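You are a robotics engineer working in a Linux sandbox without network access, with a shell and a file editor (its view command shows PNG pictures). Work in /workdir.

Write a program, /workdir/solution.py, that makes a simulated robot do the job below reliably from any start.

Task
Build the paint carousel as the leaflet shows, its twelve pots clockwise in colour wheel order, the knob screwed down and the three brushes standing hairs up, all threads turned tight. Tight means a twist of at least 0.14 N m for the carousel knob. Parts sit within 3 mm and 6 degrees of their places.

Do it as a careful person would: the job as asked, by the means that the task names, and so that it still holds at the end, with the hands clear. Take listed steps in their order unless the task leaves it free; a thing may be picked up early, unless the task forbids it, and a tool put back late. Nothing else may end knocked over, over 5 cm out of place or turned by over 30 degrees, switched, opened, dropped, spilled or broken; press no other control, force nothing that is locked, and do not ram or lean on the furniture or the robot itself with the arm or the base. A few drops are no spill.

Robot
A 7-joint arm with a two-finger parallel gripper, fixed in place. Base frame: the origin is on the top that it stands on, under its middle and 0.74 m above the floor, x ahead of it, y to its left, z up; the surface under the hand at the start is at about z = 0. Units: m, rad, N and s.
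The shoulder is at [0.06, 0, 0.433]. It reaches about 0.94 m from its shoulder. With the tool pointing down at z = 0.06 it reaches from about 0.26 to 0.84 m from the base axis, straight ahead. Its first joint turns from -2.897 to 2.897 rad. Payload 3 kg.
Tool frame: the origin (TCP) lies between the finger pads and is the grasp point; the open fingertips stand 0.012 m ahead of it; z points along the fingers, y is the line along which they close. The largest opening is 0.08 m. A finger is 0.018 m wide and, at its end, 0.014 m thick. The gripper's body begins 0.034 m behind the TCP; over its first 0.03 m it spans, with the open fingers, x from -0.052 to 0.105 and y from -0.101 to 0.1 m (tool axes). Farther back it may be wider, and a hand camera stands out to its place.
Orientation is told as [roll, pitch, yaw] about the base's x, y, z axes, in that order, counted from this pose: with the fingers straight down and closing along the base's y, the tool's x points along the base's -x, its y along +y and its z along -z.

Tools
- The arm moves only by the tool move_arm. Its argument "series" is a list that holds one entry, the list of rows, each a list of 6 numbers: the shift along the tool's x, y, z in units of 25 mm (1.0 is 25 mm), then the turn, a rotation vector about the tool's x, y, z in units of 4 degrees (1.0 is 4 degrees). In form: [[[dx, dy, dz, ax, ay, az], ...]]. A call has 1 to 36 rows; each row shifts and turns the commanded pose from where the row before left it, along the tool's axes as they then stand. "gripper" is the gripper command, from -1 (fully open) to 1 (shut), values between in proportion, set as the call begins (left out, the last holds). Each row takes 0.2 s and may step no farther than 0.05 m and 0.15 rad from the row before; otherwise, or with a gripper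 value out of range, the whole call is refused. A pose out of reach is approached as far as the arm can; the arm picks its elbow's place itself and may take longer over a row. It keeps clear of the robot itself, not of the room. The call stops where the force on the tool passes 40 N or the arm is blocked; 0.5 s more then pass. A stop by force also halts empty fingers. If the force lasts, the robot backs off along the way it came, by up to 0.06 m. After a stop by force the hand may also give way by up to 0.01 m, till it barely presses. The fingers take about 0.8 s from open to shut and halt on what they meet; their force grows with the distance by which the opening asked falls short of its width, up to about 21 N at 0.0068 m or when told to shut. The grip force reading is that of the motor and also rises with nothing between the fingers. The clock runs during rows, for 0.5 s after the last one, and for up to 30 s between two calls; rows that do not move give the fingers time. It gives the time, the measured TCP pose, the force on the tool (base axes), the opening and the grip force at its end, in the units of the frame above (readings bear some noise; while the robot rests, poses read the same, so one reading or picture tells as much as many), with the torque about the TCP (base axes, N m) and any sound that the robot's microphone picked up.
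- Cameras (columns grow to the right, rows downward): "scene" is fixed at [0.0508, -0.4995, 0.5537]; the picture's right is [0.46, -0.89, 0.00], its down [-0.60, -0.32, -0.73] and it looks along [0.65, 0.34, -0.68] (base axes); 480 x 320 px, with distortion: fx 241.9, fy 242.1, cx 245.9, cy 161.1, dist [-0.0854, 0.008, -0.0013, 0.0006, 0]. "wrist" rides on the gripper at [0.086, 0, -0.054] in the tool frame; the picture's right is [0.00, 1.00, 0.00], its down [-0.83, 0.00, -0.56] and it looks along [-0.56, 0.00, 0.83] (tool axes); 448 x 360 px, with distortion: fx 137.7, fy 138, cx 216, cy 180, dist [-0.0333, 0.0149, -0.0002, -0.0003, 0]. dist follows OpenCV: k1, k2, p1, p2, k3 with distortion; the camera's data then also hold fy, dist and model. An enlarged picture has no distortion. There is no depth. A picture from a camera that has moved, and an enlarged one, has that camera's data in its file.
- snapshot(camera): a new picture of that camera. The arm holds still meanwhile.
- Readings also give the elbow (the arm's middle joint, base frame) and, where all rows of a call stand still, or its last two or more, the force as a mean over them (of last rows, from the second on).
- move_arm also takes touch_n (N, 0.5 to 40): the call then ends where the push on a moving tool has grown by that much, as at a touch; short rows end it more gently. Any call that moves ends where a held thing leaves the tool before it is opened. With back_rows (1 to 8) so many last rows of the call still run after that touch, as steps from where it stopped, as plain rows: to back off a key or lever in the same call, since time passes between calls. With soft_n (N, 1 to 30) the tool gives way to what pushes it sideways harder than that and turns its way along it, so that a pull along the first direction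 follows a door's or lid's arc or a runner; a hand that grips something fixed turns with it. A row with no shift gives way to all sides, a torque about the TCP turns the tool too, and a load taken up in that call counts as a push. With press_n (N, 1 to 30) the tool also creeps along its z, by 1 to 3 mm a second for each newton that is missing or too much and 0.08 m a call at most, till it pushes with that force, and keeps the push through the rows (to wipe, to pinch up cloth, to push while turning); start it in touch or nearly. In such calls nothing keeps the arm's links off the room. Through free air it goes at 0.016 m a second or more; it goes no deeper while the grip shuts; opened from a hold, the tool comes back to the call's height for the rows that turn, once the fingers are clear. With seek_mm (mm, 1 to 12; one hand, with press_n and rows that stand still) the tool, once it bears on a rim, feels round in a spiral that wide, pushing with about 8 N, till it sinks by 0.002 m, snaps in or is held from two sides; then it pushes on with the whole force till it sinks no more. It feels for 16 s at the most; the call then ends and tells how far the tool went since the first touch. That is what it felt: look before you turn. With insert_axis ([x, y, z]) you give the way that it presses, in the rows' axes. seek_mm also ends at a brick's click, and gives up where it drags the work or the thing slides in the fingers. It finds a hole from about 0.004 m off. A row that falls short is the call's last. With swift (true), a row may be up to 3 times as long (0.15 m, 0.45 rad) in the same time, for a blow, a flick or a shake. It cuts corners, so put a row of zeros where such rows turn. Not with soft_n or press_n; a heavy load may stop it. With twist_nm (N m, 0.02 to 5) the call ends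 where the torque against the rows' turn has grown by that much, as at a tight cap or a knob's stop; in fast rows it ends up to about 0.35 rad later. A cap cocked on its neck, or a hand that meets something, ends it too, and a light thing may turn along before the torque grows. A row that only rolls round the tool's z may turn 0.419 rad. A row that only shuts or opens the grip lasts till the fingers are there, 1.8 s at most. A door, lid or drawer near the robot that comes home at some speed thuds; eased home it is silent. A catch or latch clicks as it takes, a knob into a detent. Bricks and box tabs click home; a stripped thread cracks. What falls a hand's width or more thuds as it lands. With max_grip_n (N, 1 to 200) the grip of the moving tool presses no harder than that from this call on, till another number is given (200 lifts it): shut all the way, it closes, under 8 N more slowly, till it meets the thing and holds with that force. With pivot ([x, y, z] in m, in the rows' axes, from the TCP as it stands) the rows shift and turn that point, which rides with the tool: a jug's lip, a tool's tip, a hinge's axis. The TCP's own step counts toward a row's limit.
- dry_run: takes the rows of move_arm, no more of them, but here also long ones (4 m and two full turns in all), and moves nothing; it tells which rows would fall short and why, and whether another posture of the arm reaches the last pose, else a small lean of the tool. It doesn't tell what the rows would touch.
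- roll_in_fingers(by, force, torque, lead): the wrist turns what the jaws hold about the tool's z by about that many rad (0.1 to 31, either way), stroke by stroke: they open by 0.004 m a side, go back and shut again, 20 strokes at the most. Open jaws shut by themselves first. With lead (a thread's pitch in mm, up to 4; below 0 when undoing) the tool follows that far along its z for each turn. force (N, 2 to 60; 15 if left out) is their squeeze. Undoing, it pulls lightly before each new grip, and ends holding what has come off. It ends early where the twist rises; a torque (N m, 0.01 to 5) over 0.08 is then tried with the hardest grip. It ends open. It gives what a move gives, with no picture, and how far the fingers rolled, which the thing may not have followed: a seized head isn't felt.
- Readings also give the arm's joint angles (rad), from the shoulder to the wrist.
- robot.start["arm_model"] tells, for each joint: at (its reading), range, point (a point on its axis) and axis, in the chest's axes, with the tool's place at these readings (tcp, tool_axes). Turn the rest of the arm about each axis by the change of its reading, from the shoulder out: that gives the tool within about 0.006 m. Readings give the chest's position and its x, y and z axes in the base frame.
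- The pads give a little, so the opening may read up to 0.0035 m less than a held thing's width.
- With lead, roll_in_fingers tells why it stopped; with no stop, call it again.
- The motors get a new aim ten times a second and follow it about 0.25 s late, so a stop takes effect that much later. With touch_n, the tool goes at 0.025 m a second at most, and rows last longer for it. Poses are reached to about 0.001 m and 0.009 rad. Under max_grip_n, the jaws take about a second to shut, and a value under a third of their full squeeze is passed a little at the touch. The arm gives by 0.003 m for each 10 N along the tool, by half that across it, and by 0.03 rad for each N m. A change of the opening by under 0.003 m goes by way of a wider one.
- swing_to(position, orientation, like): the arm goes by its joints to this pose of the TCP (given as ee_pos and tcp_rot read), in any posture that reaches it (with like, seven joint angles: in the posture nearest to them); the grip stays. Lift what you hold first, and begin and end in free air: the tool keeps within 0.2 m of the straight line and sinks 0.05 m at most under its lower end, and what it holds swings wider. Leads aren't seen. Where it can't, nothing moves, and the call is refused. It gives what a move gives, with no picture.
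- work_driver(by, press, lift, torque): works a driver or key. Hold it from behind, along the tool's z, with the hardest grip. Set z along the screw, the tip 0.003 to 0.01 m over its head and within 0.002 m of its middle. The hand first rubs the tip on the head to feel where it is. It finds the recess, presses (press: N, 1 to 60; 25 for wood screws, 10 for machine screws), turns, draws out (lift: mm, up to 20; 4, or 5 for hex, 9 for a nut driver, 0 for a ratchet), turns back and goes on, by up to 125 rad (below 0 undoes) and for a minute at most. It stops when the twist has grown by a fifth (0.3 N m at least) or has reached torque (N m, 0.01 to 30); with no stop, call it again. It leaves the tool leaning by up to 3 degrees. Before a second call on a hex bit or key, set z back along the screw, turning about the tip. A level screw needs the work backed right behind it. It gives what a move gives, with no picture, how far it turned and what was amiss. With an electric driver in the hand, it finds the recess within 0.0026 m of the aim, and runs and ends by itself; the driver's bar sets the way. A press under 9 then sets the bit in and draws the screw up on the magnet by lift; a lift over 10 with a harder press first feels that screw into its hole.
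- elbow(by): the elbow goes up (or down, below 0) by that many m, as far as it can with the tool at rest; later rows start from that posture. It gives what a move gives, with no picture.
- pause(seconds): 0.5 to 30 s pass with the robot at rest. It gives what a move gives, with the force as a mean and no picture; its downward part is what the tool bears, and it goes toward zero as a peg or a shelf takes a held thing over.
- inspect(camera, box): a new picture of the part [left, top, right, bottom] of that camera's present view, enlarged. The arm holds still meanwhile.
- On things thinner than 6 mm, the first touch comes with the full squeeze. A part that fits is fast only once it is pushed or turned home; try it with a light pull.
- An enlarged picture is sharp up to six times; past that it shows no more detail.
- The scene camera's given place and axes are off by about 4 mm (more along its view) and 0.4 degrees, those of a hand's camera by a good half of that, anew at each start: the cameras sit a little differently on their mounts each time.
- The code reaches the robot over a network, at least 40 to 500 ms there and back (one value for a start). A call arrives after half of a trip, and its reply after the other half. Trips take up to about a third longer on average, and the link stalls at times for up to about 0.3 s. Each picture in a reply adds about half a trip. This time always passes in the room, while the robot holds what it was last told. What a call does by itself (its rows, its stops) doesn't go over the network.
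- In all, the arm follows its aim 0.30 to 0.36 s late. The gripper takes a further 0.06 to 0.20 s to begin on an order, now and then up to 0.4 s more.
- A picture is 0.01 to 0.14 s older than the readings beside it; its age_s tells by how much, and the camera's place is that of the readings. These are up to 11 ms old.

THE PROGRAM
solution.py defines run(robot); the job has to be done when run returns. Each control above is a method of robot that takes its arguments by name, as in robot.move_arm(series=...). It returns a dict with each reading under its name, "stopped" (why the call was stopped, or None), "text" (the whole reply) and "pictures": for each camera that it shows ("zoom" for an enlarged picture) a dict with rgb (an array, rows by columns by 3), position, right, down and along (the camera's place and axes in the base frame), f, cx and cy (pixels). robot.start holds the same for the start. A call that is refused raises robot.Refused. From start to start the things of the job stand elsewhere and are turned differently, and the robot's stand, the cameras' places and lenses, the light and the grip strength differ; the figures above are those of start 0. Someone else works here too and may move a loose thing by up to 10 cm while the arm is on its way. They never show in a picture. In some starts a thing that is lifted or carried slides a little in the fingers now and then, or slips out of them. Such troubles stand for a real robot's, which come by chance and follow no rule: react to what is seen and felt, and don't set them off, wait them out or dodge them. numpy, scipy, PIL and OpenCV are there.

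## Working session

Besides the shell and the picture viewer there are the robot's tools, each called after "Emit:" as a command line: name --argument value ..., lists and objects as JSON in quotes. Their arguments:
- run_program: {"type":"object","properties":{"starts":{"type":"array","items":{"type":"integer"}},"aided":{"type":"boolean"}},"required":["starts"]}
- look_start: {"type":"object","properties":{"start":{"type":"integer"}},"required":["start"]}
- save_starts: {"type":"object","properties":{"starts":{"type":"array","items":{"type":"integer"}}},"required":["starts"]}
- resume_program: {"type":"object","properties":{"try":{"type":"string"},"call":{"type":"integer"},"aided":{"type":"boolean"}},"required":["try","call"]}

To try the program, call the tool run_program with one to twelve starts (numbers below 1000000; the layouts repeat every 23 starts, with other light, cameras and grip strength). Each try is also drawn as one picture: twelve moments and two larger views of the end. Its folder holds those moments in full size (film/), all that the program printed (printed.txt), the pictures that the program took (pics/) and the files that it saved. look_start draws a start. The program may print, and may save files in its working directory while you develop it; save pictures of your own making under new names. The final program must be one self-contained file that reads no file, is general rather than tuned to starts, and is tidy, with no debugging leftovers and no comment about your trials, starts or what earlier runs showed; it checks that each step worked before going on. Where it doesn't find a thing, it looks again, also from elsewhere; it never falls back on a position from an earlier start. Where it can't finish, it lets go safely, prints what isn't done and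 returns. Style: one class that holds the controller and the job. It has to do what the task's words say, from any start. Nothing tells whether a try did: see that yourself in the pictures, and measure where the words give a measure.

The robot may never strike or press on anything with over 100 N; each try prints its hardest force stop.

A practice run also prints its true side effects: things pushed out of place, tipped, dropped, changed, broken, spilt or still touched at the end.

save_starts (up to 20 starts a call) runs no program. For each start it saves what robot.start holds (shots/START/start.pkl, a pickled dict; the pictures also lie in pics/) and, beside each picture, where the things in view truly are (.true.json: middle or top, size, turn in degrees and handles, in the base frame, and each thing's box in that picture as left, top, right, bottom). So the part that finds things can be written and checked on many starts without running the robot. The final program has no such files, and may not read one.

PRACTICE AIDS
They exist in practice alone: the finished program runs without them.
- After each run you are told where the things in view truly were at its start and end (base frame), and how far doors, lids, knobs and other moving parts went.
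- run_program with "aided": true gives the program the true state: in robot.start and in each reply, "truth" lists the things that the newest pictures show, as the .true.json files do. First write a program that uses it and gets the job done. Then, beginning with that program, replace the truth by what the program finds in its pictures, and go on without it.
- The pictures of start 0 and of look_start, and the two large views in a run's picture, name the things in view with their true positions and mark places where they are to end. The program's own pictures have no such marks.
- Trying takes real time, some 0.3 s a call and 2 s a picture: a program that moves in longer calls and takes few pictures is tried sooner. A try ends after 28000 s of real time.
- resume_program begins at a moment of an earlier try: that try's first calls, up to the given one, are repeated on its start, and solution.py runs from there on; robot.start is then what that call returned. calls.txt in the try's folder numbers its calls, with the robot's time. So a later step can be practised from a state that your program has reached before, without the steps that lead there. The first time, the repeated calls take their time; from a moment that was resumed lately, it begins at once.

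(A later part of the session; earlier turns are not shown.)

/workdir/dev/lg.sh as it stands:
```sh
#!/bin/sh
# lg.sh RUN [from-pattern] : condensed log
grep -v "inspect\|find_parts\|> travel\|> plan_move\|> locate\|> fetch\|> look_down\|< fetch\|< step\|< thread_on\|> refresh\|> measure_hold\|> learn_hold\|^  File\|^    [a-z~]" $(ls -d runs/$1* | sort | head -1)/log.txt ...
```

```bash
cd /workdir; sh dev/lg.sh 037_start129 "> step brush 1" 210 | grep -v "^< plan_move\|follow_moves\|^> swing\|^< swing" | head -130
```

```text
> step brush 1 loose
> mount brush 1
> place_for brush 1
> read_block
#610 t=1124 rows=6 {} [0.5951, 0.0852, 0.2197] F [-1.1, 0.6, 0.5] w 0.0399 0.1  
fit read_block [ 0.5436  0.0497 -0.0218] support 0.66
< read_block  [[0.5631 0.0493],[0.5342 0.0668],[0.5335 0.033 ]] 
> hardest_hole brush 1
< hardest_hole [0.5342 0.0668]  
< place_for [[0.5342 0.0668],0.1000,0.1350]  
> take brush 1 fn
#612 t=1127 rows=3 {gripper:0.3400} [0.5951, 0.0852, 0.2198] F [-0.05, -0.13, -0.2] w 0.0265 0.0  
#613 t=1128 rows=3 {} [0.5959, 0.0857, 0.2563] F [-0.5, -0.3, 0.1] w 0.0265 0.1  
#614 t=1134 rows=22 {} [0.3788, -0.3008, 0.2572] F [-0.1, -0.4, 0.1] w 0.0265 0.1  
#615 t=1135 rows=4 {} [0.3801, -0.3005, 0.2027] F [0.5, 0.9, -0.1] w 0.0265 0.1  
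> measure_part brush 1
fit fit_part [ 0.0017  0.0029 -0.      0.     -0.     -0.    ] support 0.90
< locate brush 1@[ 0.3784 -0.3012] z0.0050 t0.00 f-2.90 s0.90  TRUE [] 
fit fit_part [ 0.0012  0.0025 -0.      0.     -0.      0.    ] support 0.83
< locate brush 1@[ 0.3784 -0.3012] z0.0050 t0.00 f-3.09 s0.83  TRUE [] 
#618 t=1137 rows=2 {} [0.3785, -0.302, 0.2006] F [0.2, -0.5, 0.8] w 0.0265 0.0  
#619 t=1138 rows=2 {} [0.3779, -0.3011, 0.2016] F [0.1, 0.9, -0.6] w 0.0265 0.0  
#620 t=1142 rows=9 {touch_n:4.0000} [0.3785, -0.3003, 0.1256] F [0.0, 0.2, -0.4] w 0.0265 0.1  
#621 t=1143 rows=2 {} [0.3785, -0.3005, 0.1267] F [-0.5, -0.1, 0.2] w 0.0265 0.2  
#622 t=1144 rows=2 {} [0.3787, -0.3017, 0.1257] F [0.2, -0.1, -0.2] w 0.0265 0.0  
#623 t=1146 rows=3 {gripper:1.0000} [0.3787, -0.3017, 0.1257] F [0.08, 0.25, 0.35] w 0.0099 28.2  
#624 t=1148 rows=8 {} [0.3773, -0.3021, 0.1663] F [0.0, 0.2, -0.2] w 0.0099 28.2  
#625 t=1149 rows=3 {} [0.3781, -0.3011, 0.1957] F [0.3, 0.3, -0.3] w 0.0099 27.7  
< take True  
> bring fn
#626 t=1152 rows=7 {} [0.3773, -0.3012, 0.3217] F [-0.5, 0.3, 0.5] w 0.0099 27.9  
#627 t=1157 rows=22 {} [0.5565, 0.0696, 0.3188] F [-0.5, 0.2, 0.9] w 0.0099 28.4  
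#628 t=1158 rows=2 {} [0.5545, 0.0686, 0.3106] F [0.9, -0.2, -0.1] w 0.0099 28.2  
< measure_hold True hold([-0.0005  0.      0.1226] -0.690) TRUE [] 
#630 t=1159 rows=2 {} [0.5551, 0.07, 0.3119] F [0.1, 0.0, 0.0] w 0.0099 28.1  
< measure_hold False hold([-0.0005  0.      0.123 ] -0.687) TRUE [] 
#632 t=1161 rows=3 {touch_n:4.0000} [0.5539, 0.0681, 0.3016] F [0.5, 0.2, 0.1] w 0.0099 27.8  
#633 t=1162 rows=3 {touch_n:4.0000} [0.5351, 0.0663, 0.3017] F [0.1, -0.3, -0.5] w 0.0099 28.0  
< bring plan([ 0.5347  0.0669  0.2226  3.2489 -0.6898] cost 0.00 z 0.100 tilt 0.00 n3/1)  
> insert plan([ 0.5347  0.0669  0.2226  3.2489 -0.6898] cost 0.00 z 0.100 tilt 0.00 n3/1) 0.1350 0.0055
#634 t=1165 rows=8 {touch_n:4.0000} [0.5347, 0.0673, 0.2708] F [0.1, 0.4, 0.7] w 0.0099 28.1  
#635 t=1166 rows=3 {touch_n:4.0000} [0.5341, 0.067, 0.262] F [0.0, 0.4, 0.4] w 0.0099 27.9  
< measure_hold True hold([-0.0005  0.      0.1229] -0.678) TRUE [] 
#637 t=1168 rows=3 {touch_n:4.0000} [0.5352, 0.0668, 0.2702] F [0.1, 0.6, -0.6] w 0.0099 28.2  
#638 t=1169 rows=3 {touch_n:4.0000} [0.5345, 0.0674, 0.263] F [0.2, -0.2, -1.0] w 0.0099 28.5  
< measure_hold False hold([-0.0005  0.      0.123 ] -0.685) TRUE [] 
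#640 t=1171 rows=7 {touch_n:4.0000} [0.5339, 0.0669, 0.2517] F [-0.3, -0.1, -0.1] w 0.0099 28.0  
> lower 0.1000 True
#641 t=1173 rows=6 {touch_n:6.0000} [0.5339, 0.0668, 0.2275] F [-0.8, 0.7, 0.2] w 0.01 27.8  
#642 t=1175 rows=6 {touch_n:3.0000} [0.534, 0.0668, 0.2215] F [-0.2, 0.4, 0.8] w 0.01 27.8  
> release plan([ 0.5347  0.0669  0.2226  3.2489 -0.6898] cost 0.00 z 0.100 tilt 0.00 n3/1) 0.1000 mounted
#643 t=1177 rows=3 {gripper:0.3400} [0.5339, 0.0668, 0.2214] F [0.1, -0.02, 0.25] w 0.0261 0.1  
#644 t=1178 rows=4 {} [0.5342, 0.0664, 0.2334] F [-0.9, -0.2, 0.2] w 0.0261 0.0  
#645 t=1180 rows=5 {} [0.5336, 0.0669, 0.3111] F [-0.3, 0.2, -0.3] w 0.0261 0.1  
> sits brush 1 [0.5342 0.0668] 0.1000
#646 t=1182 rows=8 {} [0.5679, 0.0672, 0.3495] F [1.1, -0.4, 0.1] w 0.0261 0.1  
fit fit_part [ 0.0031  0.0001  0.0028  0.0018 -0.0123  0.0019] support 0.84
< locate brush 1@[0.5373 0.0669] z0.1000 t0.00 f-3.00 s0.84  TRUE [] 
> is_overturned view brush 1@[0.5373 0.0669] z0.1000 t0.00 f-3.00 s0.84
< is_overturned False  
< sits True  
< mount   cpu 1.7
> step brush 2 loose
> mount brush 2
> place_for brush 2
> read_block
#648 t=1184 rows=6 {} [0.4822, 0.0663, 0.2642] F [-0.2, 0.1, 0.4] w 0.0261 0.0  
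#649 swing_to t=1186 rows=  [0.4833, 0.0681, 0.2644] F [0.1, 0.5, 1.0] w 0.0261 0.0  
#650 pause t=1188 rows= {seconds:0.5000} [0.4832, 0.0681, 0.2643] F [0.05, 0.02, 0.04] w 0.0261 0.1  
#651 t=1189 rows=3 {} [0.4834, 0.0682, 0.2201] F [-0.1, 0.2, 0.2] w 0.0261 0.0  
fit read_block [0.5438 0.05   2.0323] support 0.77
< read_block  [[0.533  0.0337],[0.5633 0.0488]] 
> hardest_hole brush 2
< hardest_hole [0.533  0.0337]  
< place_for [[0.533  0.0337],0.1000,0.1350]  
> take brush 2 fn
#653 t=1191 rows=3 {gripper:0.3400} [0.4834, 0.0683, 0.2201] F [-0.34, 0.03, -0.07] w 0.0261 0.0  
#654 t=1192 rows=4 {} [0.4841, 0.0684, 0.2806] F [0.7, -1.1, -0.4] w 0.0261 0.0  
#655 t=1197 rows=18 {} [0.4124, -0.2693, 0.2806] F [0.4, -0.1, 0.7] w 0.0261 0.1  
#656 swing_to t=1199 rows=  [0.4148, -0.2678, 0.281] F [-0.5, 0.2, 0.2] w 0.0261 0.1  
#657 pause t=1200 rows= {seconds:0.5000} [0.4148, -0.2678, 0.2811] F [-0.28, -0.08, 0.09] w 0.0261 0.1  
#658 t=1201 rows=5 {} [0.4147, -0.2694, 0.2017] F [0.0, 0.1, 1.0] w 0.0261 0.0  
> measure_part brush 2
< locate   TRUE [] 
#661 t=1204 rows=10 {} [0.418, -0.2548, 0.255] F [0.1, 0.7, -0.9] w 0.0261 0.1  
fit fit_part [ 0.0007  0.0002  0.     -0.     -0.     -0.    ] support 0.76
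< locate brush 2@[ 0.4142 -0.268 ] z0.0050 t0.00 f2.68 s0.76  TRUE [] 
fit fit_part [-0.     -0.0001 -0.      0.     -0.      0.    ] support 0.78
< locate brush 2@[ 0.4142 -0.268 ] z0.0050 t0.00 f-3.03 s0.78  TRUE [] 
#663 t=1207 rows=10 {} [0.4132, -0.2679, 0.2017] F [0.1, 0.2, -1.2] w 0.0261 0.2  
#664 t=1208 rows=2 {} [0.4139, -0.2686, 0.2028] F [0.7, -0.5, 0.5] w 0.0261 0.0  
#665 t=1210 rows=2 {} [0.4143, -0.2681, 0.2018] F [-0.3, -0.2, -0.1] w 0.0261 0.0  
#666 t=1214 rows=9 {touch_n:4.0000} [0.4147, -0.2667, 0.1265] F [-0.1, 0.4, 0.6] w 0.0261 0.1  
#667 t=1215 rows=2 {} [0.4137, -0.2688, 0.1258] F [-0.4, -0.5, 0.1] w 0.0261 0.1  
#668 t=1216 rows=2 {} [0.4145, -0.2679, 0.1254] F [0.2, 0.6, -0.5] w 0.0261 0.0  
#669 t=1218 rows=3 {gripper:1.0000} [0.4145, -0.2679, 0.1254] F [0.11, 0.16, 0.0] w 0.0102 28.0  
#670 t=1220 rows=8 {} [0.4142, -0.2679, 0.1666] F [-0.2, -0.5, 0.1] w 0.0102 27.7  
#671 t=1221 rows=3 {} [0.4153, -0.2676, 0.1962] F [-0.4, 0.0, 0.5] w 0.0102 28.0  
< take True  
> bring fn
#672 t=1223 rows=6 {} [0.4138, -0.2668, 0.3193] F [-0.5, -0.5, -0.6] w 0.0102 27.7  
#673 t=1227 rows=14 {} [0.5334, 0.0139, 0.3205] F [0.0, -0.6, -0.1] w 0.0102 28.3  
#674 t=1228 rows=2 {} [0.5322, 0.0134, 0.3097] F [0.5, 0.8, 0.0] w 0.0102 28.4  
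< measure_hold True hold([0.0002 0.     0.1225] -0.720) TRUE [] 
#676 t=1229 rows=2 {} [0.5317, 0.0143, 0.3106] F [0.0, 0.2, -0.7] w 0.0102 28.4  
< measure_hold False hold([ 0.0002 -0.      0.1226] -0.720) TRUE [] 
#678 t=1231 rows=2 {touch_n:4.0000} [0.5319, 0.0141, 0.3026] F [0.2, -0.4, -0.2] w 0.0102 27.8  
#679 t=1233 rows=3 {touch_n:4.0000} [0.5334, 0.0334, 0.3014] F [0.5, -0.4, 0.1] w 0.0102 27.6  
< bring plan([ 0.533   0.0339  0.2225  1.5272 -0.7204] cost 0.12 z 0.100 tilt 0.00 n3/1)  
> insert plan([ 0.533   0.0339  0.2225  1.5272 -0.7204] cost 0.12 z 0.100 tilt 0.00 n3/1) 0.1350 0.0055
#680 t=1235 rows=8 {touch_n:4.0000} [0.5324, 0.0353, 0.27] F [-0.1, -0.6, -1.0] w 0.0102 28.2  
#681 t=1236 rows=3 {touch_n:4.0000} [0.534, 0.0334, 0.2618] F [-0.5, 1.2, -0.3] w 0.0102 27.8  
< measure_hold True hold([ 0.0002 -0.      0.1005] -0.735) TRUE [] 
#683 t=1238 rows=4 {touch_n:4.0000} [0.5318, 0.0345, 0.2475] F [0.3, 0.2, -0.7] w 0.0102 28.1  
#684 t=1239 rows=3 {touch_n:4.0000} [0.533, 0.0331, 0.2404] F [0.3, -0.3, 0.1] w 0.0102 27.7  
< measure_hold False hold([ 0.0002 -0.      0.1005] -0.735) TRUE [] 
#686 t=1242 rows=7 {touch_n:4.0000} [0.5336, 0.0337, 0.2295] F [-0.1, -0.2, -1.0] w 0.0102 27.3  
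> lower 0.1000 True
#687 t=1243 rows=7 {touch_n:6.0000} [0.5334, 0.0333, 0.2214] F [-1.1, -0.3, 1.1] w 0.0102 27.8 STOP row 4 touch
#688 t=1244 rows=5 {touch_n:6.0000} [0.5339, 0.0331, 0.2214] F [0.1, -0.4, 1.8] w 0.0102 28.2 STOP row 3 touch
#689 t=1245 rows=5 {touch_n:6.0000} [0.5341, 0.033, 0.2212] F [-0.4, 1.0, 1.6] w 0.0102 27.9 STOP row 2 touch
< measure_hold False hold([ 0.0002 -0.      0.1005] -0.735) TRUE [] 
! lower RuntimeError('the brush 2 is held up on its way down')
! mount RuntimeError('the brush 2 is held up on its way down')
! step RuntimeError('the brush 2 is held up on its way down')
> recover
#691 t=1247 rows=5 {} [0.5327, 0.0338, 0.3002] F [-1.0, -0.2, -0.7] w 0.0102 27.5  
#692 t=1248 rows=2 {} [0.5321, 0.0143, 0.3022] F [0.8, 0.4, -0.3] w 0.0102 28.0  
#693 t=1249 rows=2 {} [0.5321, 0.0145, 0.312] F [-0.3, 0.6, 0.0] w 0.0102 27.8  
> put_down [6]
```

```bash
cd /workdir; wc -l src/*; grep -n "def " src/*.py | head -200
```

```text
    95 src/10_head.py
   204 src/20_geometry.py
    31 src/25_class.py
   102 src/27_arm.py
   198 src/30_sight.py
   485 src/40_measure.py
   155 src/45_search.py
   355 src/50_move.py
   360 src/60_job.py
  1985 total
src/10_head.py:30:def shape(*pieces, marks=(), bands=(), rest=0., printed=False, **more):
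src/20_geometry.py:5:def wrap(angle):
src/20_geometry.py:9:def heading(angle):
src/20_geometry.py:13:def bearing(xy):
src/20_geometry.py:18:def tool_axes(yaw, lean):
src/20_geometry.py:25:def circle(centre, radius, angles):
src/20_geometry.py:29:def turn_z(angle):
src/20_geometry.py:33:def stance(form, xy, z, tilt=0., facing=0.):
src/20_geometry.py:41:def part_frame(part):
src/20_geometry.py:45:def skin(form):
src/20_geometry.py:51:def grip_poses(form, hold, xy, z, yaws):
src/20_geometry.py:65:def changed(record, **changes):
src/20_geometry.py:69:def box_skin(low, high, step=.012):
src/20_geometry.py:77:def box_planes(centre, angle, half, bottom, top):
src/20_geometry.py:86:def leaflet_blocks(sheet):
src/20_geometry.py:97:def finger_points(opening):
src/20_geometry.py:104:def hand_points():
src/20_geometry.py:122:def colour_match(hsv, colour):
src/20_geometry.py:134:def is_table(rgb):
src/20_geometry.py:139:def disc_response(match, radius, cell):
src/20_geometry.py:148:def peaks(response, count, spacing):
src/20_geometry.py:157:def outline(form, eye):
src/20_geometry.py:165:    def flat(points):
src/20_geometry.py:194:def ring_outline(centres, radius):
src/20_geometry.py:201:def joined(*outlines):
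src/25_class.py:6:    def __init__(self, robot):
src/25_class.py:28:    def standing(self):
src/27_arm.py:4:    def forward(self, joints):
src/27_arm.py:16:    def inverse(self, poses):
src/27_arm.py:33:    def obstacles(self, skip=()):
src/27_arm.py:56:    def gaps(self, points, radii=0., skip=()):
src/27_arm.py:77:    def hand_gaps(self, tcp, tool, opening, load=None, skip=()):
src/27_arm.py:83:    def pose_gaps(self, poses, opening, load=None, skip=()):
src/27_arm.py:86:    def arm_gaps(self, joints):
src/27_arm.py:97:    def load_points(part, hold):
src/27_arm.py:101:    def load(self):
src/30_sight.py:4:    def make_view(self, picture):
src/30_sight.py:22:    def balance(self, rgb):
src/30_sight.py:39:    def hide(self, view, points, margin=0.):
src/30_sight.py:48:    def eye(self, view, lens=None):
src/30_sight.py:54:    def project(self, view, points, lens=None):
src/30_sight.py:59:    def chart(self, views, height, low, high, cell):
src/30_sight.py:79:    def map_room(self, views):
src/30_sight.py:104:    def on_table(self, xy, margin=0.):
src/30_sight.py:107:    def open_ground(self, xy):
src/30_sight.py:115:    def find_rack(self, views):
src/30_sight.py:150:    def find_parts(self, views, parts, bounds=None, least=.25):
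src/30_sight.py:181:    def blobs(self, views, part, height, bounds, cell=.002):
src/40_measure.py:4:    def snap(self, points=None, margin=0.):
src/40_measure.py:19:    def edges(self, view, points, tangents, reach, lens=None):
src/40_measure.py:42:    def edge_score(self, view, points, tangents, width):
src/40_measure.py:55:    def fit(self, views, outlines, place, guess, reaches=(.002, .001, .0005), spread=None, free_lens=False):
src/40_measure.py:64:        def lens(x):
src/40_measure.py:67:        def posed(x):
src/40_measure.py:71:        def find(x, reach):
src/40_measure.py:75:        def misses(x):
src/40_measure.py:90:    def colour_share(self, view, part, turn, shifts):
src/40_measure.py:105:    def outline_in(self, view, part):
src/40_measure.py:112:    def slide_onto(self, views, part, window):
src/40_measure.py:124:    def fit_part(self, views, part, reach, free):
src/40_measure.py:129:        def place(x):
src/40_measure.py:146:    def locate(self, views, guesses, window=.012, free=False):
src/40_measure.py:153:    def adopt(part, found):
src/40_measure.py:159:    def sharpen(self, views, part, window=.012):
src/40_measure.py:161:        def quality(view):
src/40_measure.py:169:    def calibrate(self):
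src/40_measure.py:195:    def fit_leaflet(self, views):
src/40_measure.py:203:        def place(x):
src/40_measure.py:215:    def follow_moves(self):
src/40_measure.py:232:    def hide_fixtures(self, view):
src/40_measure.py:239:    def hide_brushes(self, view):
src/40_measure.py:245:    def hide_tall(self, view):
src/40_measure.py:254:    def hide_part(self, view, part, above=-1.):
src/40_measure.py:262:    def hide_others(self, view, part):
src/40_measure.py:272:    def measure_post(self):
src/40_measure.py:292:    def sight_post(self, near):
src/40_measure.py:304:    def measure_part(self, part):
src/40_measure.py:321:    def view_held(self):
src/40_measure.py:329:        def place(x):
src/40_measure.py:335:    def learn_hold(self, resting):
src/40_measure.py:359:    def search_hold(self, view, place, shown, start, resting=False):
src/40_measure.py:364:        def doubt(change):
src/40_measure.py:381:    def measure_hold(self):
src/40_measure.py:399:    def measure_brush(self):
src/40_measure.py:415:        def seen_at(point, x):
src/40_measure.py:431:    def fit_turned(self, view, shown, period):
src/40_measure.py:438:    def read_wheel(self):
src/40_measure.py:471:    def read_block(self):
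src/45_search.py:4:    def survey(self, radius=.35):
src/45_search.py:6:        def station(side):
src/45_search.py:29:    def find_all(self, views):
src/45_search.py:42:    def get_bearings(self, attempt):
src/45_search.py:56:    def sits(self, part, xy, z, tolerance=.0025):
src/45_search.py:68:    def floors(self, part, xy):
src/45_search.py:77:    def examine(self, part, xy):
src/45_search.py:110:    def is_overturned(self, view, part):
src/45_search.py:121:    def find(self, part):
src/45_search.py:146:    def berths(self, part):
src/50_move.py:4:    def read(self, reading):
src/50_move.py:19:    def follow(self, poses, **options):
src/50_move.py:36:    def line(start, end, step=.025):
src/50_move.py:42:    def arc(start, end, step=.025, bulge=0.):
src/50_move.py:53:    def go(self, pose):
src/50_move.py:57:    def feel(self, pose, step=.005, force=4.):
src/50_move.py:61:    def settle(self, pose):
src/50_move.py:67:    def seek(self):
src/50_move.py:72:    def set_jaws(self, opening):
src/50_move.py:77:    def swing(self, pose, joints):
src/50_move.py:92:    def within_reach(self, poses):
src/50_move.py:94:        def solve(poses):
src/50_move.py:109:    def plan_travel(self, goal):
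src/50_move.py:117:        def roomy(gaps, margin):
src/50_move.py:137:    def travel(self, goal):
src/50_move.py:152:    def look_down(self, xy, height, lean=.35, back=0., turn=None):
src/50_move.py:176:    def way_out(self, pose, opening, load, lift, skip):
src/50_move.py:197:    def wriggle_out(self, start, opening, load, skip):
src/50_move.py:222:    def grips(self, part, hold, xy, z, step=.087):
src/50_move.py:238:    def plan_reach(self, part, hold, xy, z):
src/50_move.py:253:    def leads_up(self, corners, opening, load, skip):
src/50_move.py:261:    def jaw_opening(part):
src/50_move.py:264:    def holds(self, part, leans):
src/50_move.py:290:    def plan_drop(self, part, hold, xy, z, tilt=0.):
src/50_move.py:303:    def plan_rest(self, part, hold, spots):
src/50_move.py:315:    def plan_move(self, part, leans, plan_leaving):
src/50_move.py:328:    def plan_tight(self, part, plan_leaving):
src/50_move.py:342:    def free_spots(self, part, near):
src/60_job.py:4:    def take(self, part, plan_taking):
src/60_job.py:42:    def grip(self, part):
src/60_job.py:50:    def go_in(self, corners):
src/60_job.py:58:    def back_out(self):
src/60_job.py:65:    def pose_for(self, xy, z, yaw):
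src/60_job.py:69:    def underside(self):
src/60_job.py:72:    def bring(self, plan_leaving):
src/60_job.py:85:    def insert(self, plan, rim, depth):
src/60_job.py:102:    def lower(self, z, seated):
src/60_job.py:104:        def step_to(height):
src/60_job.py:128:    def release(self, plan, z, state):
src/60_job.py:138:    def put_down(self, spots):
src/60_job.py:147:    def move_aside(self, part):
src/60_job.py:149:        def plan_leaving(hold):
src/60_job.py:161:    def make_room(self):
src/60_job.py:163:        def in_the_way(part):
src/60_job.py:181:    def plan_turn(self, turn, lift):
src/60_job.py:197:    def free_pocket(self, pot):
src/60_job.py:218:    def hardest_hole(self, brush):
src/60_job.py:220:        def cost(xy):
src/60_job.py:229:    def place_for(self, part):
src/60_job.py:245:    def mount(self, part):
src/60_job.py:247:        def plan_leaving(hold):
src/60_job.py:270:    def screw_down(self, knob):
src/60_job.py:281:    def tighten(self, knob):
src/60_job.py:300:    def undone(self):
src/60_job.py:305:    def step(self, part):
src/60_job.py:319:    def recover(self):
src/60_job.py:329:    def let_go(self):
src/60_job.py:338:    def build(self):
src/60_job.py:359:def run(robot):
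```

```bash
cd /workdir; cat src/10_head.py src/20_geometry.py src/25_class.py src/27_arm.py
```

```text
"""Builds the paint carousel from its loose parts, as its leaflet shows.

The wrist camera maps the table and measures each part; a small planner picks
the hand's turn and lean for each grip so that hand and arm stay clear of
everything else.  A pose is [x, y, z, yaw, lean]: the jaws always close along a
level line, and a positive lean lifts the camera's side of the hand.
"""
from types import SimpleNamespace as Record

import cv2
import numpy as np
from scipy.optimize import least_squares, linear_sum_assignment
from scipy.spatial.transform import Rotation

# ---------------------------------------------------------------- the parts

# Colours are ranges of hue, saturation and value, with the table scaled to TABLE_RGB.
WHEEL = {"red": ((-2, 5), (.45, 1), (100, 300)), "coral": ((13, 19), (.45, 1), (115, 340)),
         "orange": ((30, 38), (.5, 1), (120, 340)), "amber": ((45, 53), (.55, 1), (115, 320)),
         "yellow": ((57, 71), (.5, 1), (125, 350)), "lime": ((79, 86), (.55, 1), (115, 320)),
         "green": ((131, 141), (.5, 1), (75, 210)), "teal": ((172, 181), (.5, 1), (85, 260)),
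         "blue": ((211, 219), (.5, 1), (110, 320)), "indigo": ((226, 243), (.28, 1), (45, 160)),
         "violet": ((263, 274), (.38, 1), (90, 270)), "magenta": ((321, 330), (.45, 1), (105, 300))}
TABLE_RGB = np.float32([85, 112, 90])

UPRIGHT = (0, .25, -.25, .45, -.45, .12, -.12, .35, -.35, .58, .72, -.55, .85, 1.0)
LEANING = (.72, .85, .45, .25, 0, -.25, -.45)


def shape(*pieces, marks=(), bands=(), rest=0., printed=False, **more):
    """A part that is round about its axis, made of convex pieces, each a list of (radius, height).

    marks, bands: circles that show on its end faces and round its side; rest: its underside's height
    in store; printed: its top bears letters or holes; face: (radius, height) of the disc seen from
    above; grip: (radius, height) where the jaws take hold; free: the lift that takes it off what it
    stands on; leans: the hand's, best first.
    """
    solids = [(max(piece)[0], piece[0][1], piece[-1][1]) for piece in pieces]
    return Record(pieces=pieces, solids=solids, radius=max(solids)[0], height=solids[-1][2],
                  marks=marks, bands=bands, rest=rest, printed=printed, **more)


SHAPES = {
    "foot": shape([(.075, 0), (.075, .014)], [(.045, .014), (.02, .022)], [(.005, .022), (.005, .147)],
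                  marks=[(.003, .147), (.005, .134)], face=(.075, .012), colour=((175, 420), (0, .7), (0, 85))),
    "washer": shape([(.0258, 0), (.0258, .005)], marks=[(.0062, .005)], rest=.012,
                    face=(.026, .005), colour=((37, 54), (.4, 1), (90, 400)),
                    grip=(.026, .0065), free=.016, leans=LEANING),
    "turntable": shape([(.126, 0), (.126, .013)], [(.018, .013), (.018, .048)],
                       marks=[(.018, .048), (.0057, .048)],
                       face=(.126, .013), colour=((30, 56), (.25, .65), (85, 400)),
                       grip=(.018, .036), free=.006, leans=LEANING),
    "pot": shape([(.0138, 0), (.0164, .0023), (.0166, .0345)], [(.0171, .0345), (.0171, .0439), (.0161, .046)],
                 printed=True, face=(.017, .046), colour=None, grip=(.017, .038), free=.008, leans=UPRIGHT),
    "sleeve": shape([(.0119, 0), (.0119, .0195), (.0115, .02)],
                    face=(.012, .02), colour=((0, 360), (0, .6), (0, 60)),
                    grip=(.012, .016), free=.008, leans=LEANING),
    "block": shape([(.02887, 0), (.02887, .04)], printed=True,
                   face=(.029, .04), colour=((0, 360), (0, .2), (140, 400)),
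                   grip=(.029, .03), free=.008, leans=LEANING),
    "knob": shape([(.0072, 0), (.0072, .0044)],
                  [(.0119, .0044), (.0119, .015), (.0096, .0179), (.0047, .0202)], marks=[(.0072, 0)],
                  face=(.012, .015), colour=((38, 58), (.55, 1), (60, 400)),
                  grip=(.012, .0155), free=.008, leans=UPRIGHT),
    "brush": shape([(.0025, 0), (.0042, .0025), (.0048, .006), (.0053, .065), (.005, .106)],
                   [(.0052, .106), (.0052, .131)], [(.0051, .131), (.0063, .147), (.0055, .1495), (.004, .15)],
                   bands=[(.0052, .106), (.0052, .131)], rest=.005,
                   face=(.006, .15), colour=((28, 55), (.2, .65), (85, 400)),
                   grip=(.0052, .121), free=.04, leans=(-.72, -.55, -.85, -.45, -.35, -.25, 0, .25, .45, -1.0)),
}
HANDLE = Record(length=.106, colour=((190, 220), (.5, 1), (25, 200)))
RACK = Record(half=(.072, .026), top=.035, pitch=.048, colour=((8, 40), (.35, 1), (25, 135)))
PEG = Record(radius=.016, top=.019)
LEAFLET = Record(width=.424, run=.15, top=.268, depth=.19, thick=.006, prop=.12)
POST = Record(top=.147, shoulder=.134, lead_mm=1.25, tight=.14)
POCKETS = Record(ring=.1, radius=.0174, rim=.04, floor=.031)
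BRUSH_HOLES = Record(ring=.0195, radius=.0068, rim=.135, floor=.1)
# Height of each part's underside on the finished post.
SEATS = {"washer": .022, "turntable": .027, "sleeve": .075, "block": .095, "knob": .136}

# ---------------------------------------------------------------- the robot

TOOL_DOWN = np.diag([-1., 1., -1.])
CAMERA = np.array([.086, 0, -.054])
CAMERA_AXES = np.array([[0, 1, 0], [-.8267, 0, -.5625], [-.5625, 0, .8267]])
WAIST = np.array([.06, 0.])
STAND = Record(low=(-.195, -.128, .072), high=(.147, .217, .101))
STAND_COLUMNS = [(.06, 0, .09, .1, .55), (-.02, 0, .1, .1, .2), (-.16, .17, .04, .1, 1.2),
                 (0, .03, .11, 0, .1)]
# Balls that cover the forearm: back from the wrist, aside along its axis, radius.
FOREARM = [(0, -.015, .052), (0, .03, .054), (0, .08, .054), (.06, .09, .04), (.11, .08, .038),
           (.16, .05, .05), (.21, .01, .062), (.29, 0, .07)]
JAW_SPAN = .08
MIN_GAP = .003
MAX_TRIES = 12


# ---------------------------------------------------------------- geometry

def wrap(angle):
    return (angle + np.pi) % (2 * np.pi) - np.pi


def heading(angle):
    return np.stack([np.cos(angle), np.sin(angle)], -1)


def bearing(xy):
    """Direction of a place as seen from the arm's first joint."""
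    return np.arctan2(xy[..., 1] - WAIST[1], xy[..., 0] - WAIST[0])


def tool_axes(yaw, lean):
    """The tool's axes as columns; works on arrays too."""
    cy, sy, cl, sl = np.broadcast_arrays(np.cos(yaw), np.sin(yaw), np.cos(lean), np.sin(lean))
    rows = [[-cy * cl, -sy, -cy * sl], [-sy * cl, cy, -sy * sl], [sl, 0 * sl, -cl]]
    return np.stack([np.stack(row, -1) for row in rows], -2)


def circle(centre, radius, angles):
    return np.asarray(centre) + np.c_[radius * heading(angles), 0 * angles]


def turn_z(angle):
    return Rotation.from_rotvec([0, 0, angle]).as_matrix()


def stance(form, xy, z, tilt=0., facing=0.):
    """Turn and shift of a part with its middle over xy, its lowest point at z and its top tilted toward facing."""
    turn = Rotation.from_euler("yz", [tilt, facing]).as_matrix()
    lowest = min(height * np.cos(tilt) - radius * abs(np.sin(tilt))
                 for piece in form.pieces for radius, height in piece)
    return turn, np.r_[xy - turn[:2, 2] * form.height / 2, z - lowest]


def part_frame(part):
    return stance(part.shape, part.xy, part.z, part.tilt, part.facing)


def skin(form):
    """Points on a part's surface, in its own frame."""
    return np.vstack([circle([0, 0, z], radius, np.linspace(0, 2 * np.pi, int(8 + 500 * radius), endpoint=False))
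                      for radius, z0, z1 in form.solids for z in np.linspace(z0, z1, int(2 + 60 * (z1 - z0)))])


def grip_poses(form, hold, xy, z, yaws):
    """The hand's poses, one for each yaw, when it holds a part that is at this place.

    A hold has the TCP's offset in the part's frame, the hand's lean at which the part is upright,
    the tilt that the part has, or is to have, toward the hand's yaw, and how far the closing jaws
    are to sweep the part along their line.
    """
    turn, shift = stance(form, np.zeros(2), z, hold.tilt)
    ahead, aside, height = shift + turn @ hold.offset + [0, hold.sweep, 0]
    yaws = np.atleast_1d(yaws)
    return np.c_[xy + ahead * heading(yaws) + aside * heading(yaws + np.pi / 2),
                 height + 0 * yaws, yaws, hold.lean + hold.tilt + 0 * yaws]


def changed(record, **changes):
    return Record(**{**vars(record), **changes})


def box_skin(low, high, step=.012):
    """Points on the faces of a box."""
    grid = np.meshgrid(*[np.linspace(a, b, max(2, int(np.ceil((b - a) / step)) + 1))
                         for a, b in zip(low, high)])
    points = np.stack(grid, -1).reshape(-1, 3)
    return points[(np.isclose(points, low) | np.isclose(points, high)).any(1)]


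def box_planes(centre, angle, half, bottom, top):
    """An upright box as rows (normal, offset); inside, normal . p - offset < 0."""
    planes = [[0, 0, 1, top], [0, 0, -1, -bottom]]
    for k in range(4):
        normal = heading(angle + k * np.pi / 2)
        planes.append([*normal, 0, normal @ centre + half[k % 2]])
    return np.array(planes, float)


def leaflet_blocks(sheet):
    """The leaflet's leaning board, the prop behind it and the plate under it, as rows of planes."""
    slope = np.r_[-sheet.back * LEAFLET.top, LEAFLET.run] / np.hypot(LEAFLET.top, LEAFLET.run)
    face = np.r_[slope, slope[:2] @ sheet.middle]
    board, prop, plate = (
        box_planes(sheet.middle + sheet.back * LEAFLET.depth / 2, np.arctan2(*sheet.back[::-1]),
                   (LEAFLET.depth / 2, half), 0, top)
        for half, top in ((sheet.half, LEAFLET.top), (LEAFLET.prop, LEAFLET.top), (sheet.half, LEAFLET.thick)))
    return [np.vstack([board, face, -face + [0, 0, 0, LEAFLET.thick]]), np.vstack([prop, face]), plate]


def finger_points(opening):
    one = np.array([[x, opening / 2 + y, z] for z, thick in ((.012, .014), (0, .016), (-.011, .018),
                                                            (-.022, .024), (-.034, .028))
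                    for x in (-.0095, 0, .0095) for y in (0, thick)])
    return np.vstack([one, one * [1, -1, 1]])


def hand_points():
    """The skin of the hand without its fingers, in the tool frame."""
    body = box_skin((-.02, -.102, -.105), (.02, .102, -.034))
    body[:, 0] *= 1 + (-.034 - body[:, 2]) * 7.5
    camera = box_skin((-.0135,) * 3, (.0135,) * 3, .014) @ CAMERA_AXES + [.0925, 0, -.062]
    stalk = np.vstack([np.linspace([.033, y, -.084], [.078, y, -.063], 6) for y in (-.006, .006)])
    flange = [circle([0, 0, z], .046, np.arange(16) * np.pi / 8) for z in (-.103, -.125, -.15)]
    return np.vstack([body, camera, stalk, *flange,
                      box_skin((-.052, -.018, -.082), (-.03, .018, -.039)),
                      box_skin((-.032, -.092, -.142), (.032, -.04, -.1), .03),
                      box_skin((-.007, .04, -.127), (.007, .106, -.1), .03)])


HAND = hand_points()


# ---------------------------------------------------------------- pictures

def colour_match(hsv, colour):
    """How well each pixel fits the given hue, saturation and value ranges, 0 to 1."""
    (h0, h1), (s0, s1), (v0, v1) = colour
    hue = np.abs((hsv[..., 0] - (h0 + h1) / 2 + 180) % 360 - 180) - (h1 - h0) / 2
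    if s0 == 0:
        hue = np.minimum(hue, (hsv[..., 1] - .12) * 140)
    saturation = np.maximum(s0 - hsv[..., 1], hsv[..., 1] - s1)
    value = np.maximum(v0 - hsv[..., 2], hsv[..., 2] - v1)
    return (np.clip(1 - hue / 14, 0, 1) * np.clip(1 - saturation / .12, 0, 1)
            * np.clip(1 - value / 25, 0, 1)).astype(np.float32)


def is_table(rgb):
    red, green, blue = np.moveaxis(np.log(rgb), -1, 0)
    return (green - red > .14) & (2 * green - red - blue > .36) & (green > np.log(40))


def disc_response(match, radius, cell):
    """High where a disc of this radius matches and the ring around it does not."""
    reach = int(np.ceil((radius * 1.1 + .011) / cell))
    distance = np.hypot(*np.mgrid[-reach:reach + 1, -reach:reach + 1]) * cell
    inside = distance <= radius - .001
    ring = (distance >= radius * 1.1 + .002) & (distance <= radius * 1.1 + .011)
    return cv2.filter2D(match, -1, np.float32(inside / inside.sum() - ring / ring.sum()))


def peaks(response, count, spacing):
    """The (column, row) of the highest separate peaks."""
    response, found = response.copy(), []
    for _ in range(count):
        found.append(cv2.minMaxLoc(response)[3])
        cv2.circle(response, found[-1], int(spacing), -1., -1)
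    return found


def outline(form, eye):
    """Points and tangents of a part's edges as they show from eye, all in the part's own frame.

    The long sides of a slender part get few points, as they tell little about where it ends.
    """
    ahead = np.array([0, 0, form.height / 2]) - eye
    across = np.linalg.svd(ahead[None])[2][1:]

    def flat(points):
        return np.float32((points - eye) @ across.T / ((points - eye) @ ahead)[:, None])

    hulls, edges = [], []
    for piece in form.pieces:
        rings = np.vstack([circle([0, 0, z], radius, np.arange(96) * np.pi / 48) for radius, z in piece])
        hulls.append(rings[cv2.convexHull(flat(rings), returnPoints=False)[:, 0]])
    loops = [np.vstack([hull, hull[:1]]) for hull in hulls]
    sparse = min(1., 4 * form.radius / form.height)
    lengths = [np.r_[0, np.cumsum(np.linalg.norm(np.diff(flat(loop), axis=0), axis=1)
                                  * np.where(np.abs(np.diff(loop[:, 2])) > .01, sparse, 1))] for loop in loops]
    spacing = max(length[-1] for length in lengths) / 96
    for loop, length, hull in zip(loops, lengths, hulls):
        stations = np.arange(spacing / 2, length[-1], spacing)
        points = np.stack([np.interp(stations, length, column) for column in loop.T], 1)
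        tangents = np.diff(loop, axis=0)[np.searchsorted(length, stations) - 1]
        shown = np.ones(len(points), bool)
        for other in [flat(other) for other in hulls if other is not hull]:
            shown &= np.array([cv2.pointPolygonTest(other, point, False) < 0 for point in flat(points).tolist()], bool)
        edges.append((points[shown], tangents[shown] / np.linalg.norm(tangents[shown], axis=1, keepdims=True)))
    edges += [ring_outline([[0, 0, z]], radius) for radius, z in form.marks
              if (eye[2] - z) * np.sign(z - 1e-4) > .4 * np.linalg.norm(ahead)]
    for radius, z in form.bands:
        points, tangents = ring_outline([[0, 0, z]], radius)
        shown = points[:, :2] @ eye[:2] > .15 * radius * np.linalg.norm(ahead)
        edges.append((points[shown], tangents[shown]))
    return joined(*edges)


def ring_outline(centres, radius):
    """Points and tangents of level circles about these centres."""
    angles = np.arange(32) * np.pi / 16
    return (np.vstack([circle(centre, radius, angles) for centre in centres]),
            np.tile(circle([0, 0, 0], 1, angles + np.pi / 2), (len(centres), 1)))


def joined(*outlines):
    return tuple(np.vstack(column) for column in zip(*outlines))




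class CarouselBuilder:
    """The controller and the job.  A step that fails raises RuntimeError."""

    def __init__(self, robot):
        self.robot = robot
        self.model = {key: np.array(value, float) for key, value in robot.start["arm_model"].items()}
        self.chest = np.array(robot.start["chest position"])
        self.optics = {key: robot.start["pictures"]["wrist"][key] for key in ("f", "cx", "cy")}
        self.lens = np.zeros(6)
        self.tint = self.leaflet = self.rack = self.held = self.hold = self.pockets = self.holes = None
        self.walls, self.reserved, self.way_back, self.twist = [], [], [], 0.
        self.gain = np.ones(3, np.float32)
        self.parts = {}
        for name in ("foot", "washer", "turntable", *WHEEL, "sleeve", "block", "knob",
                     "brush 1", "brush 2", "brush 3"):
            kind = "pot" if name in WHEEL else name.split()[0]
            form = SHAPES[kind]
            self.parts[name] = Record(name=name, kind=kind, shape=form, colour=WHEEL.get(name, form.colour),
                                      state="lost", xy=None, z=form.rest, tilt=0., facing=0., home=None,
                                      handled=False, sought=False, tries=0)
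        self.foot = self.parts["foot"]
        self.pots = [self.parts[name] for name in WHEEL]
        self.brushes = [part for part in self.parts.values() if part.kind == "brush"]
        self.read(robot.start)

    def standing(self):
        """The parts that stand about on the table, the foot and the brushes apart."""
        return [part for part in self.parts.values()
                if part.state == "loose" and not part.tilt and part.kind not in ("foot", "brush")]

    # ------------------------------------------------------------ the arm and what it must miss

    def forward(self, joints):
        """For rows of joint angles: the tool's place and axes, and each joint's point and axis."""
        model, count = self.model, len(joints)
        turn, shift = np.tile(np.eye(3), (count, 1, 1)), np.tile(self.chest, (count, 1))
        points, axes = [], []
        for k, (point, axis) in enumerate(zip(model["point"], model["axis"])):
            points.append(turn @ point + shift)
            axes.append(turn @ axis)
            turn = turn @ Rotation.from_rotvec(np.outer(joints[:, k] - model["at"][k], axis)).as_matrix()
            shift = points[-1] - turn @ point
        return turn @ model["tcp"] + shift, turn @ model["tool_axes"].T, np.stack(points, 1), np.stack(axes, 1)

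    def inverse(self, poses):
        """Joint angles with the elbow high, and whether they reach each pose."""
        goal, side = tool_axes(poses[:, 3], poses[:, 4]), bearing(poses)
        joints = np.tile([0, .4, 0, 2.0, 0, .7, 0], (len(poses), 1))
        joints[:, 0], joints[:, 6] = side, side - poses[:, 3]
        low, high = self.model["range"].T + [[.06], [-.06]]
        for step in range(45):
            tcp, tool, points, axes = self.forward(joints)
            twist = Rotation.from_matrix(goal @ tool.transpose(0, 2, 1)).as_rotvec()
            error = np.c_[poses[:, :3] - tcp, .3 * twist]
            jacobian = np.concatenate([np.cross(axes, tcp[:, None] - points), .3 * axes], 2)
            pull = np.array([0, 0, 1, 0, .02, 0, 0]) * (2e-3 if step < 33 else 0)
            normal = jacobian @ jacobian.transpose(0, 2, 1) + np.diag(pull + (2e-3 if step < 15 else 2e-4))
            change = np.linalg.solve(normal, jacobian @ error[..., None] - (pull * joints)[..., None])[..., 0]
            joints = np.clip(joints + np.clip(change, -.3, .3), low, high)
        return joints, np.linalg.norm(error, axis=1) < .001

    def obstacles(self, skip=()):
        """Upright cylinders (x, y, radius, bottom, top) and convex blocks (rows of planes)."""
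        low, high = np.array(STAND.low), np.array(STAND.high)
        cylinders = STAND_COLUMNS + self.reserved
        blocks = [box_planes((low + high)[:2] / 2, 0, (high - low)[:2] / 2, low[2], high[2])]
        for part in self.parts.values():
            if part.state == "held" or part.xy is None or part.name in skip:
                continue
            if part.tilt:
                turn, shift = part_frame(part)
                planes = box_planes(np.zeros(2), 0, [part.shape.radius] * 2, 0, part.shape.height)
                normals = planes[:, :3] @ turn.T
                blocks.append(np.c_[normals, planes[:, 3] + normals @ shift])
            else:
                cylinders += [(*part.xy, r, part.z + z0, part.z + z1) for r, z0, z1 in part.shape.solids]
        if self.parts["washer"].home is not None:
            cylinders.append((*self.parts["washer"].home, PEG.radius, 0, PEG.top))
        if self.rack:
            blocks.append(box_planes(self.rack.xy, self.rack.angle, RACK.half, 0, RACK.top))
        if self.leaflet:
            blocks += leaflet_blocks(self.leaflet)
        return cylinders, blocks + [-wall[None] for wall in self.walls]

    def gaps(self, points, radii=0., skip=()):
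        """For each row of points, its distance from each obstacle, up to 0.05."""
        cylinders, blocks = self.obstacles(skip)
        points = points.astype(np.float32)
        radii = np.broadcast_to(np.float32(radii), points.shape[1:2])
        low, high = points.min(0) - radii[:, None] - .05, points.max(0) + radii[:, None] + .05
        result = np.full((len(points), len(cylinders) + len(blocks)), .05)
        for k, (x, y, radius, bottom, top) in enumerate(cylinders):
            near = ((low < [x + radius, y + radius, top]) & (high > [x - radius, y - radius, bottom])).all(1)
            if near.any():
                p = points[:, near]
                across = np.hypot(p[..., 0] - x, p[..., 1] - y) - radius
                along = np.maximum(bottom - p[..., 2], p[..., 2] - top)
                distance = np.where((across > 0) & (along > 0), np.hypot(across, along),
                                    np.maximum(across, along))
                result[:, k] = (distance - radii[near]).min(1)
        for k, planes in enumerate(blocks, len(cylinders)):
            distance = np.max([points @ plane[:3] - plane[3] for plane in np.float32(planes)], 0)
            result[:, k] = (distance - radii).min(1)
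        return np.minimum(result, .05)

    def hand_gaps(self, tcp, tool, opening, load=None, skip=()):
        """Distances of the hand, and of what it holds, from each obstacle and the table."""
        local = np.vstack([HAND, finger_points(opening)] + ([] if load is None else [load]))
        points = local @ tool.transpose(0, 2, 1) + tcp[:, None]
        return np.c_[self.gaps(points, skip=skip), points[:, :len(HAND), 2].min(1).clip(max=.05)]

    def pose_gaps(self, poses, opening, load=None, skip=()):
        return self.hand_gaps(poses[:, :3], tool_axes(poses[:, 3], poses[:, 4]), opening, load, skip)

    def arm_gaps(self, joints):
        """Distances of forearm and wrist from each obstacle and the table."""
        _, _, points, axes = self.forward(joints)
        elbow, wrist, last, along, side = points[:, 3], points[:, 5], points[:, 6], axes[:, 4], axes[:, 5]
        last = last + axes[:, 6] * np.sum((wrist - last) * axes[:, 6], 1, keepdims=True)
        balls = [(elbow, .085), (last, .05), (last + .05 * axes[:, 6], .048), (last - .04 * axes[:, 6], .05)]
        balls += [(wrist - back * along + aside * side, radius) for back, aside, radius in FOREARM]
        centres, radii = np.stack([ball[0] for ball in balls], 1), np.array([ball[1] for ball in balls])
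        return np.c_[self.gaps(centres, radii), (centres[..., 2] - radii).min(1).clip(max=.05)]

    @staticmethod
    def load_points(part, hold):
        """The skin of a part in the tool frame, held as given."""
        return (skin(part.shape) - hold.offset) @ tool_axes(0., hold.lean)

    def load(self):
        return self.load_points(self.held, self.hold) if self.held else None
```

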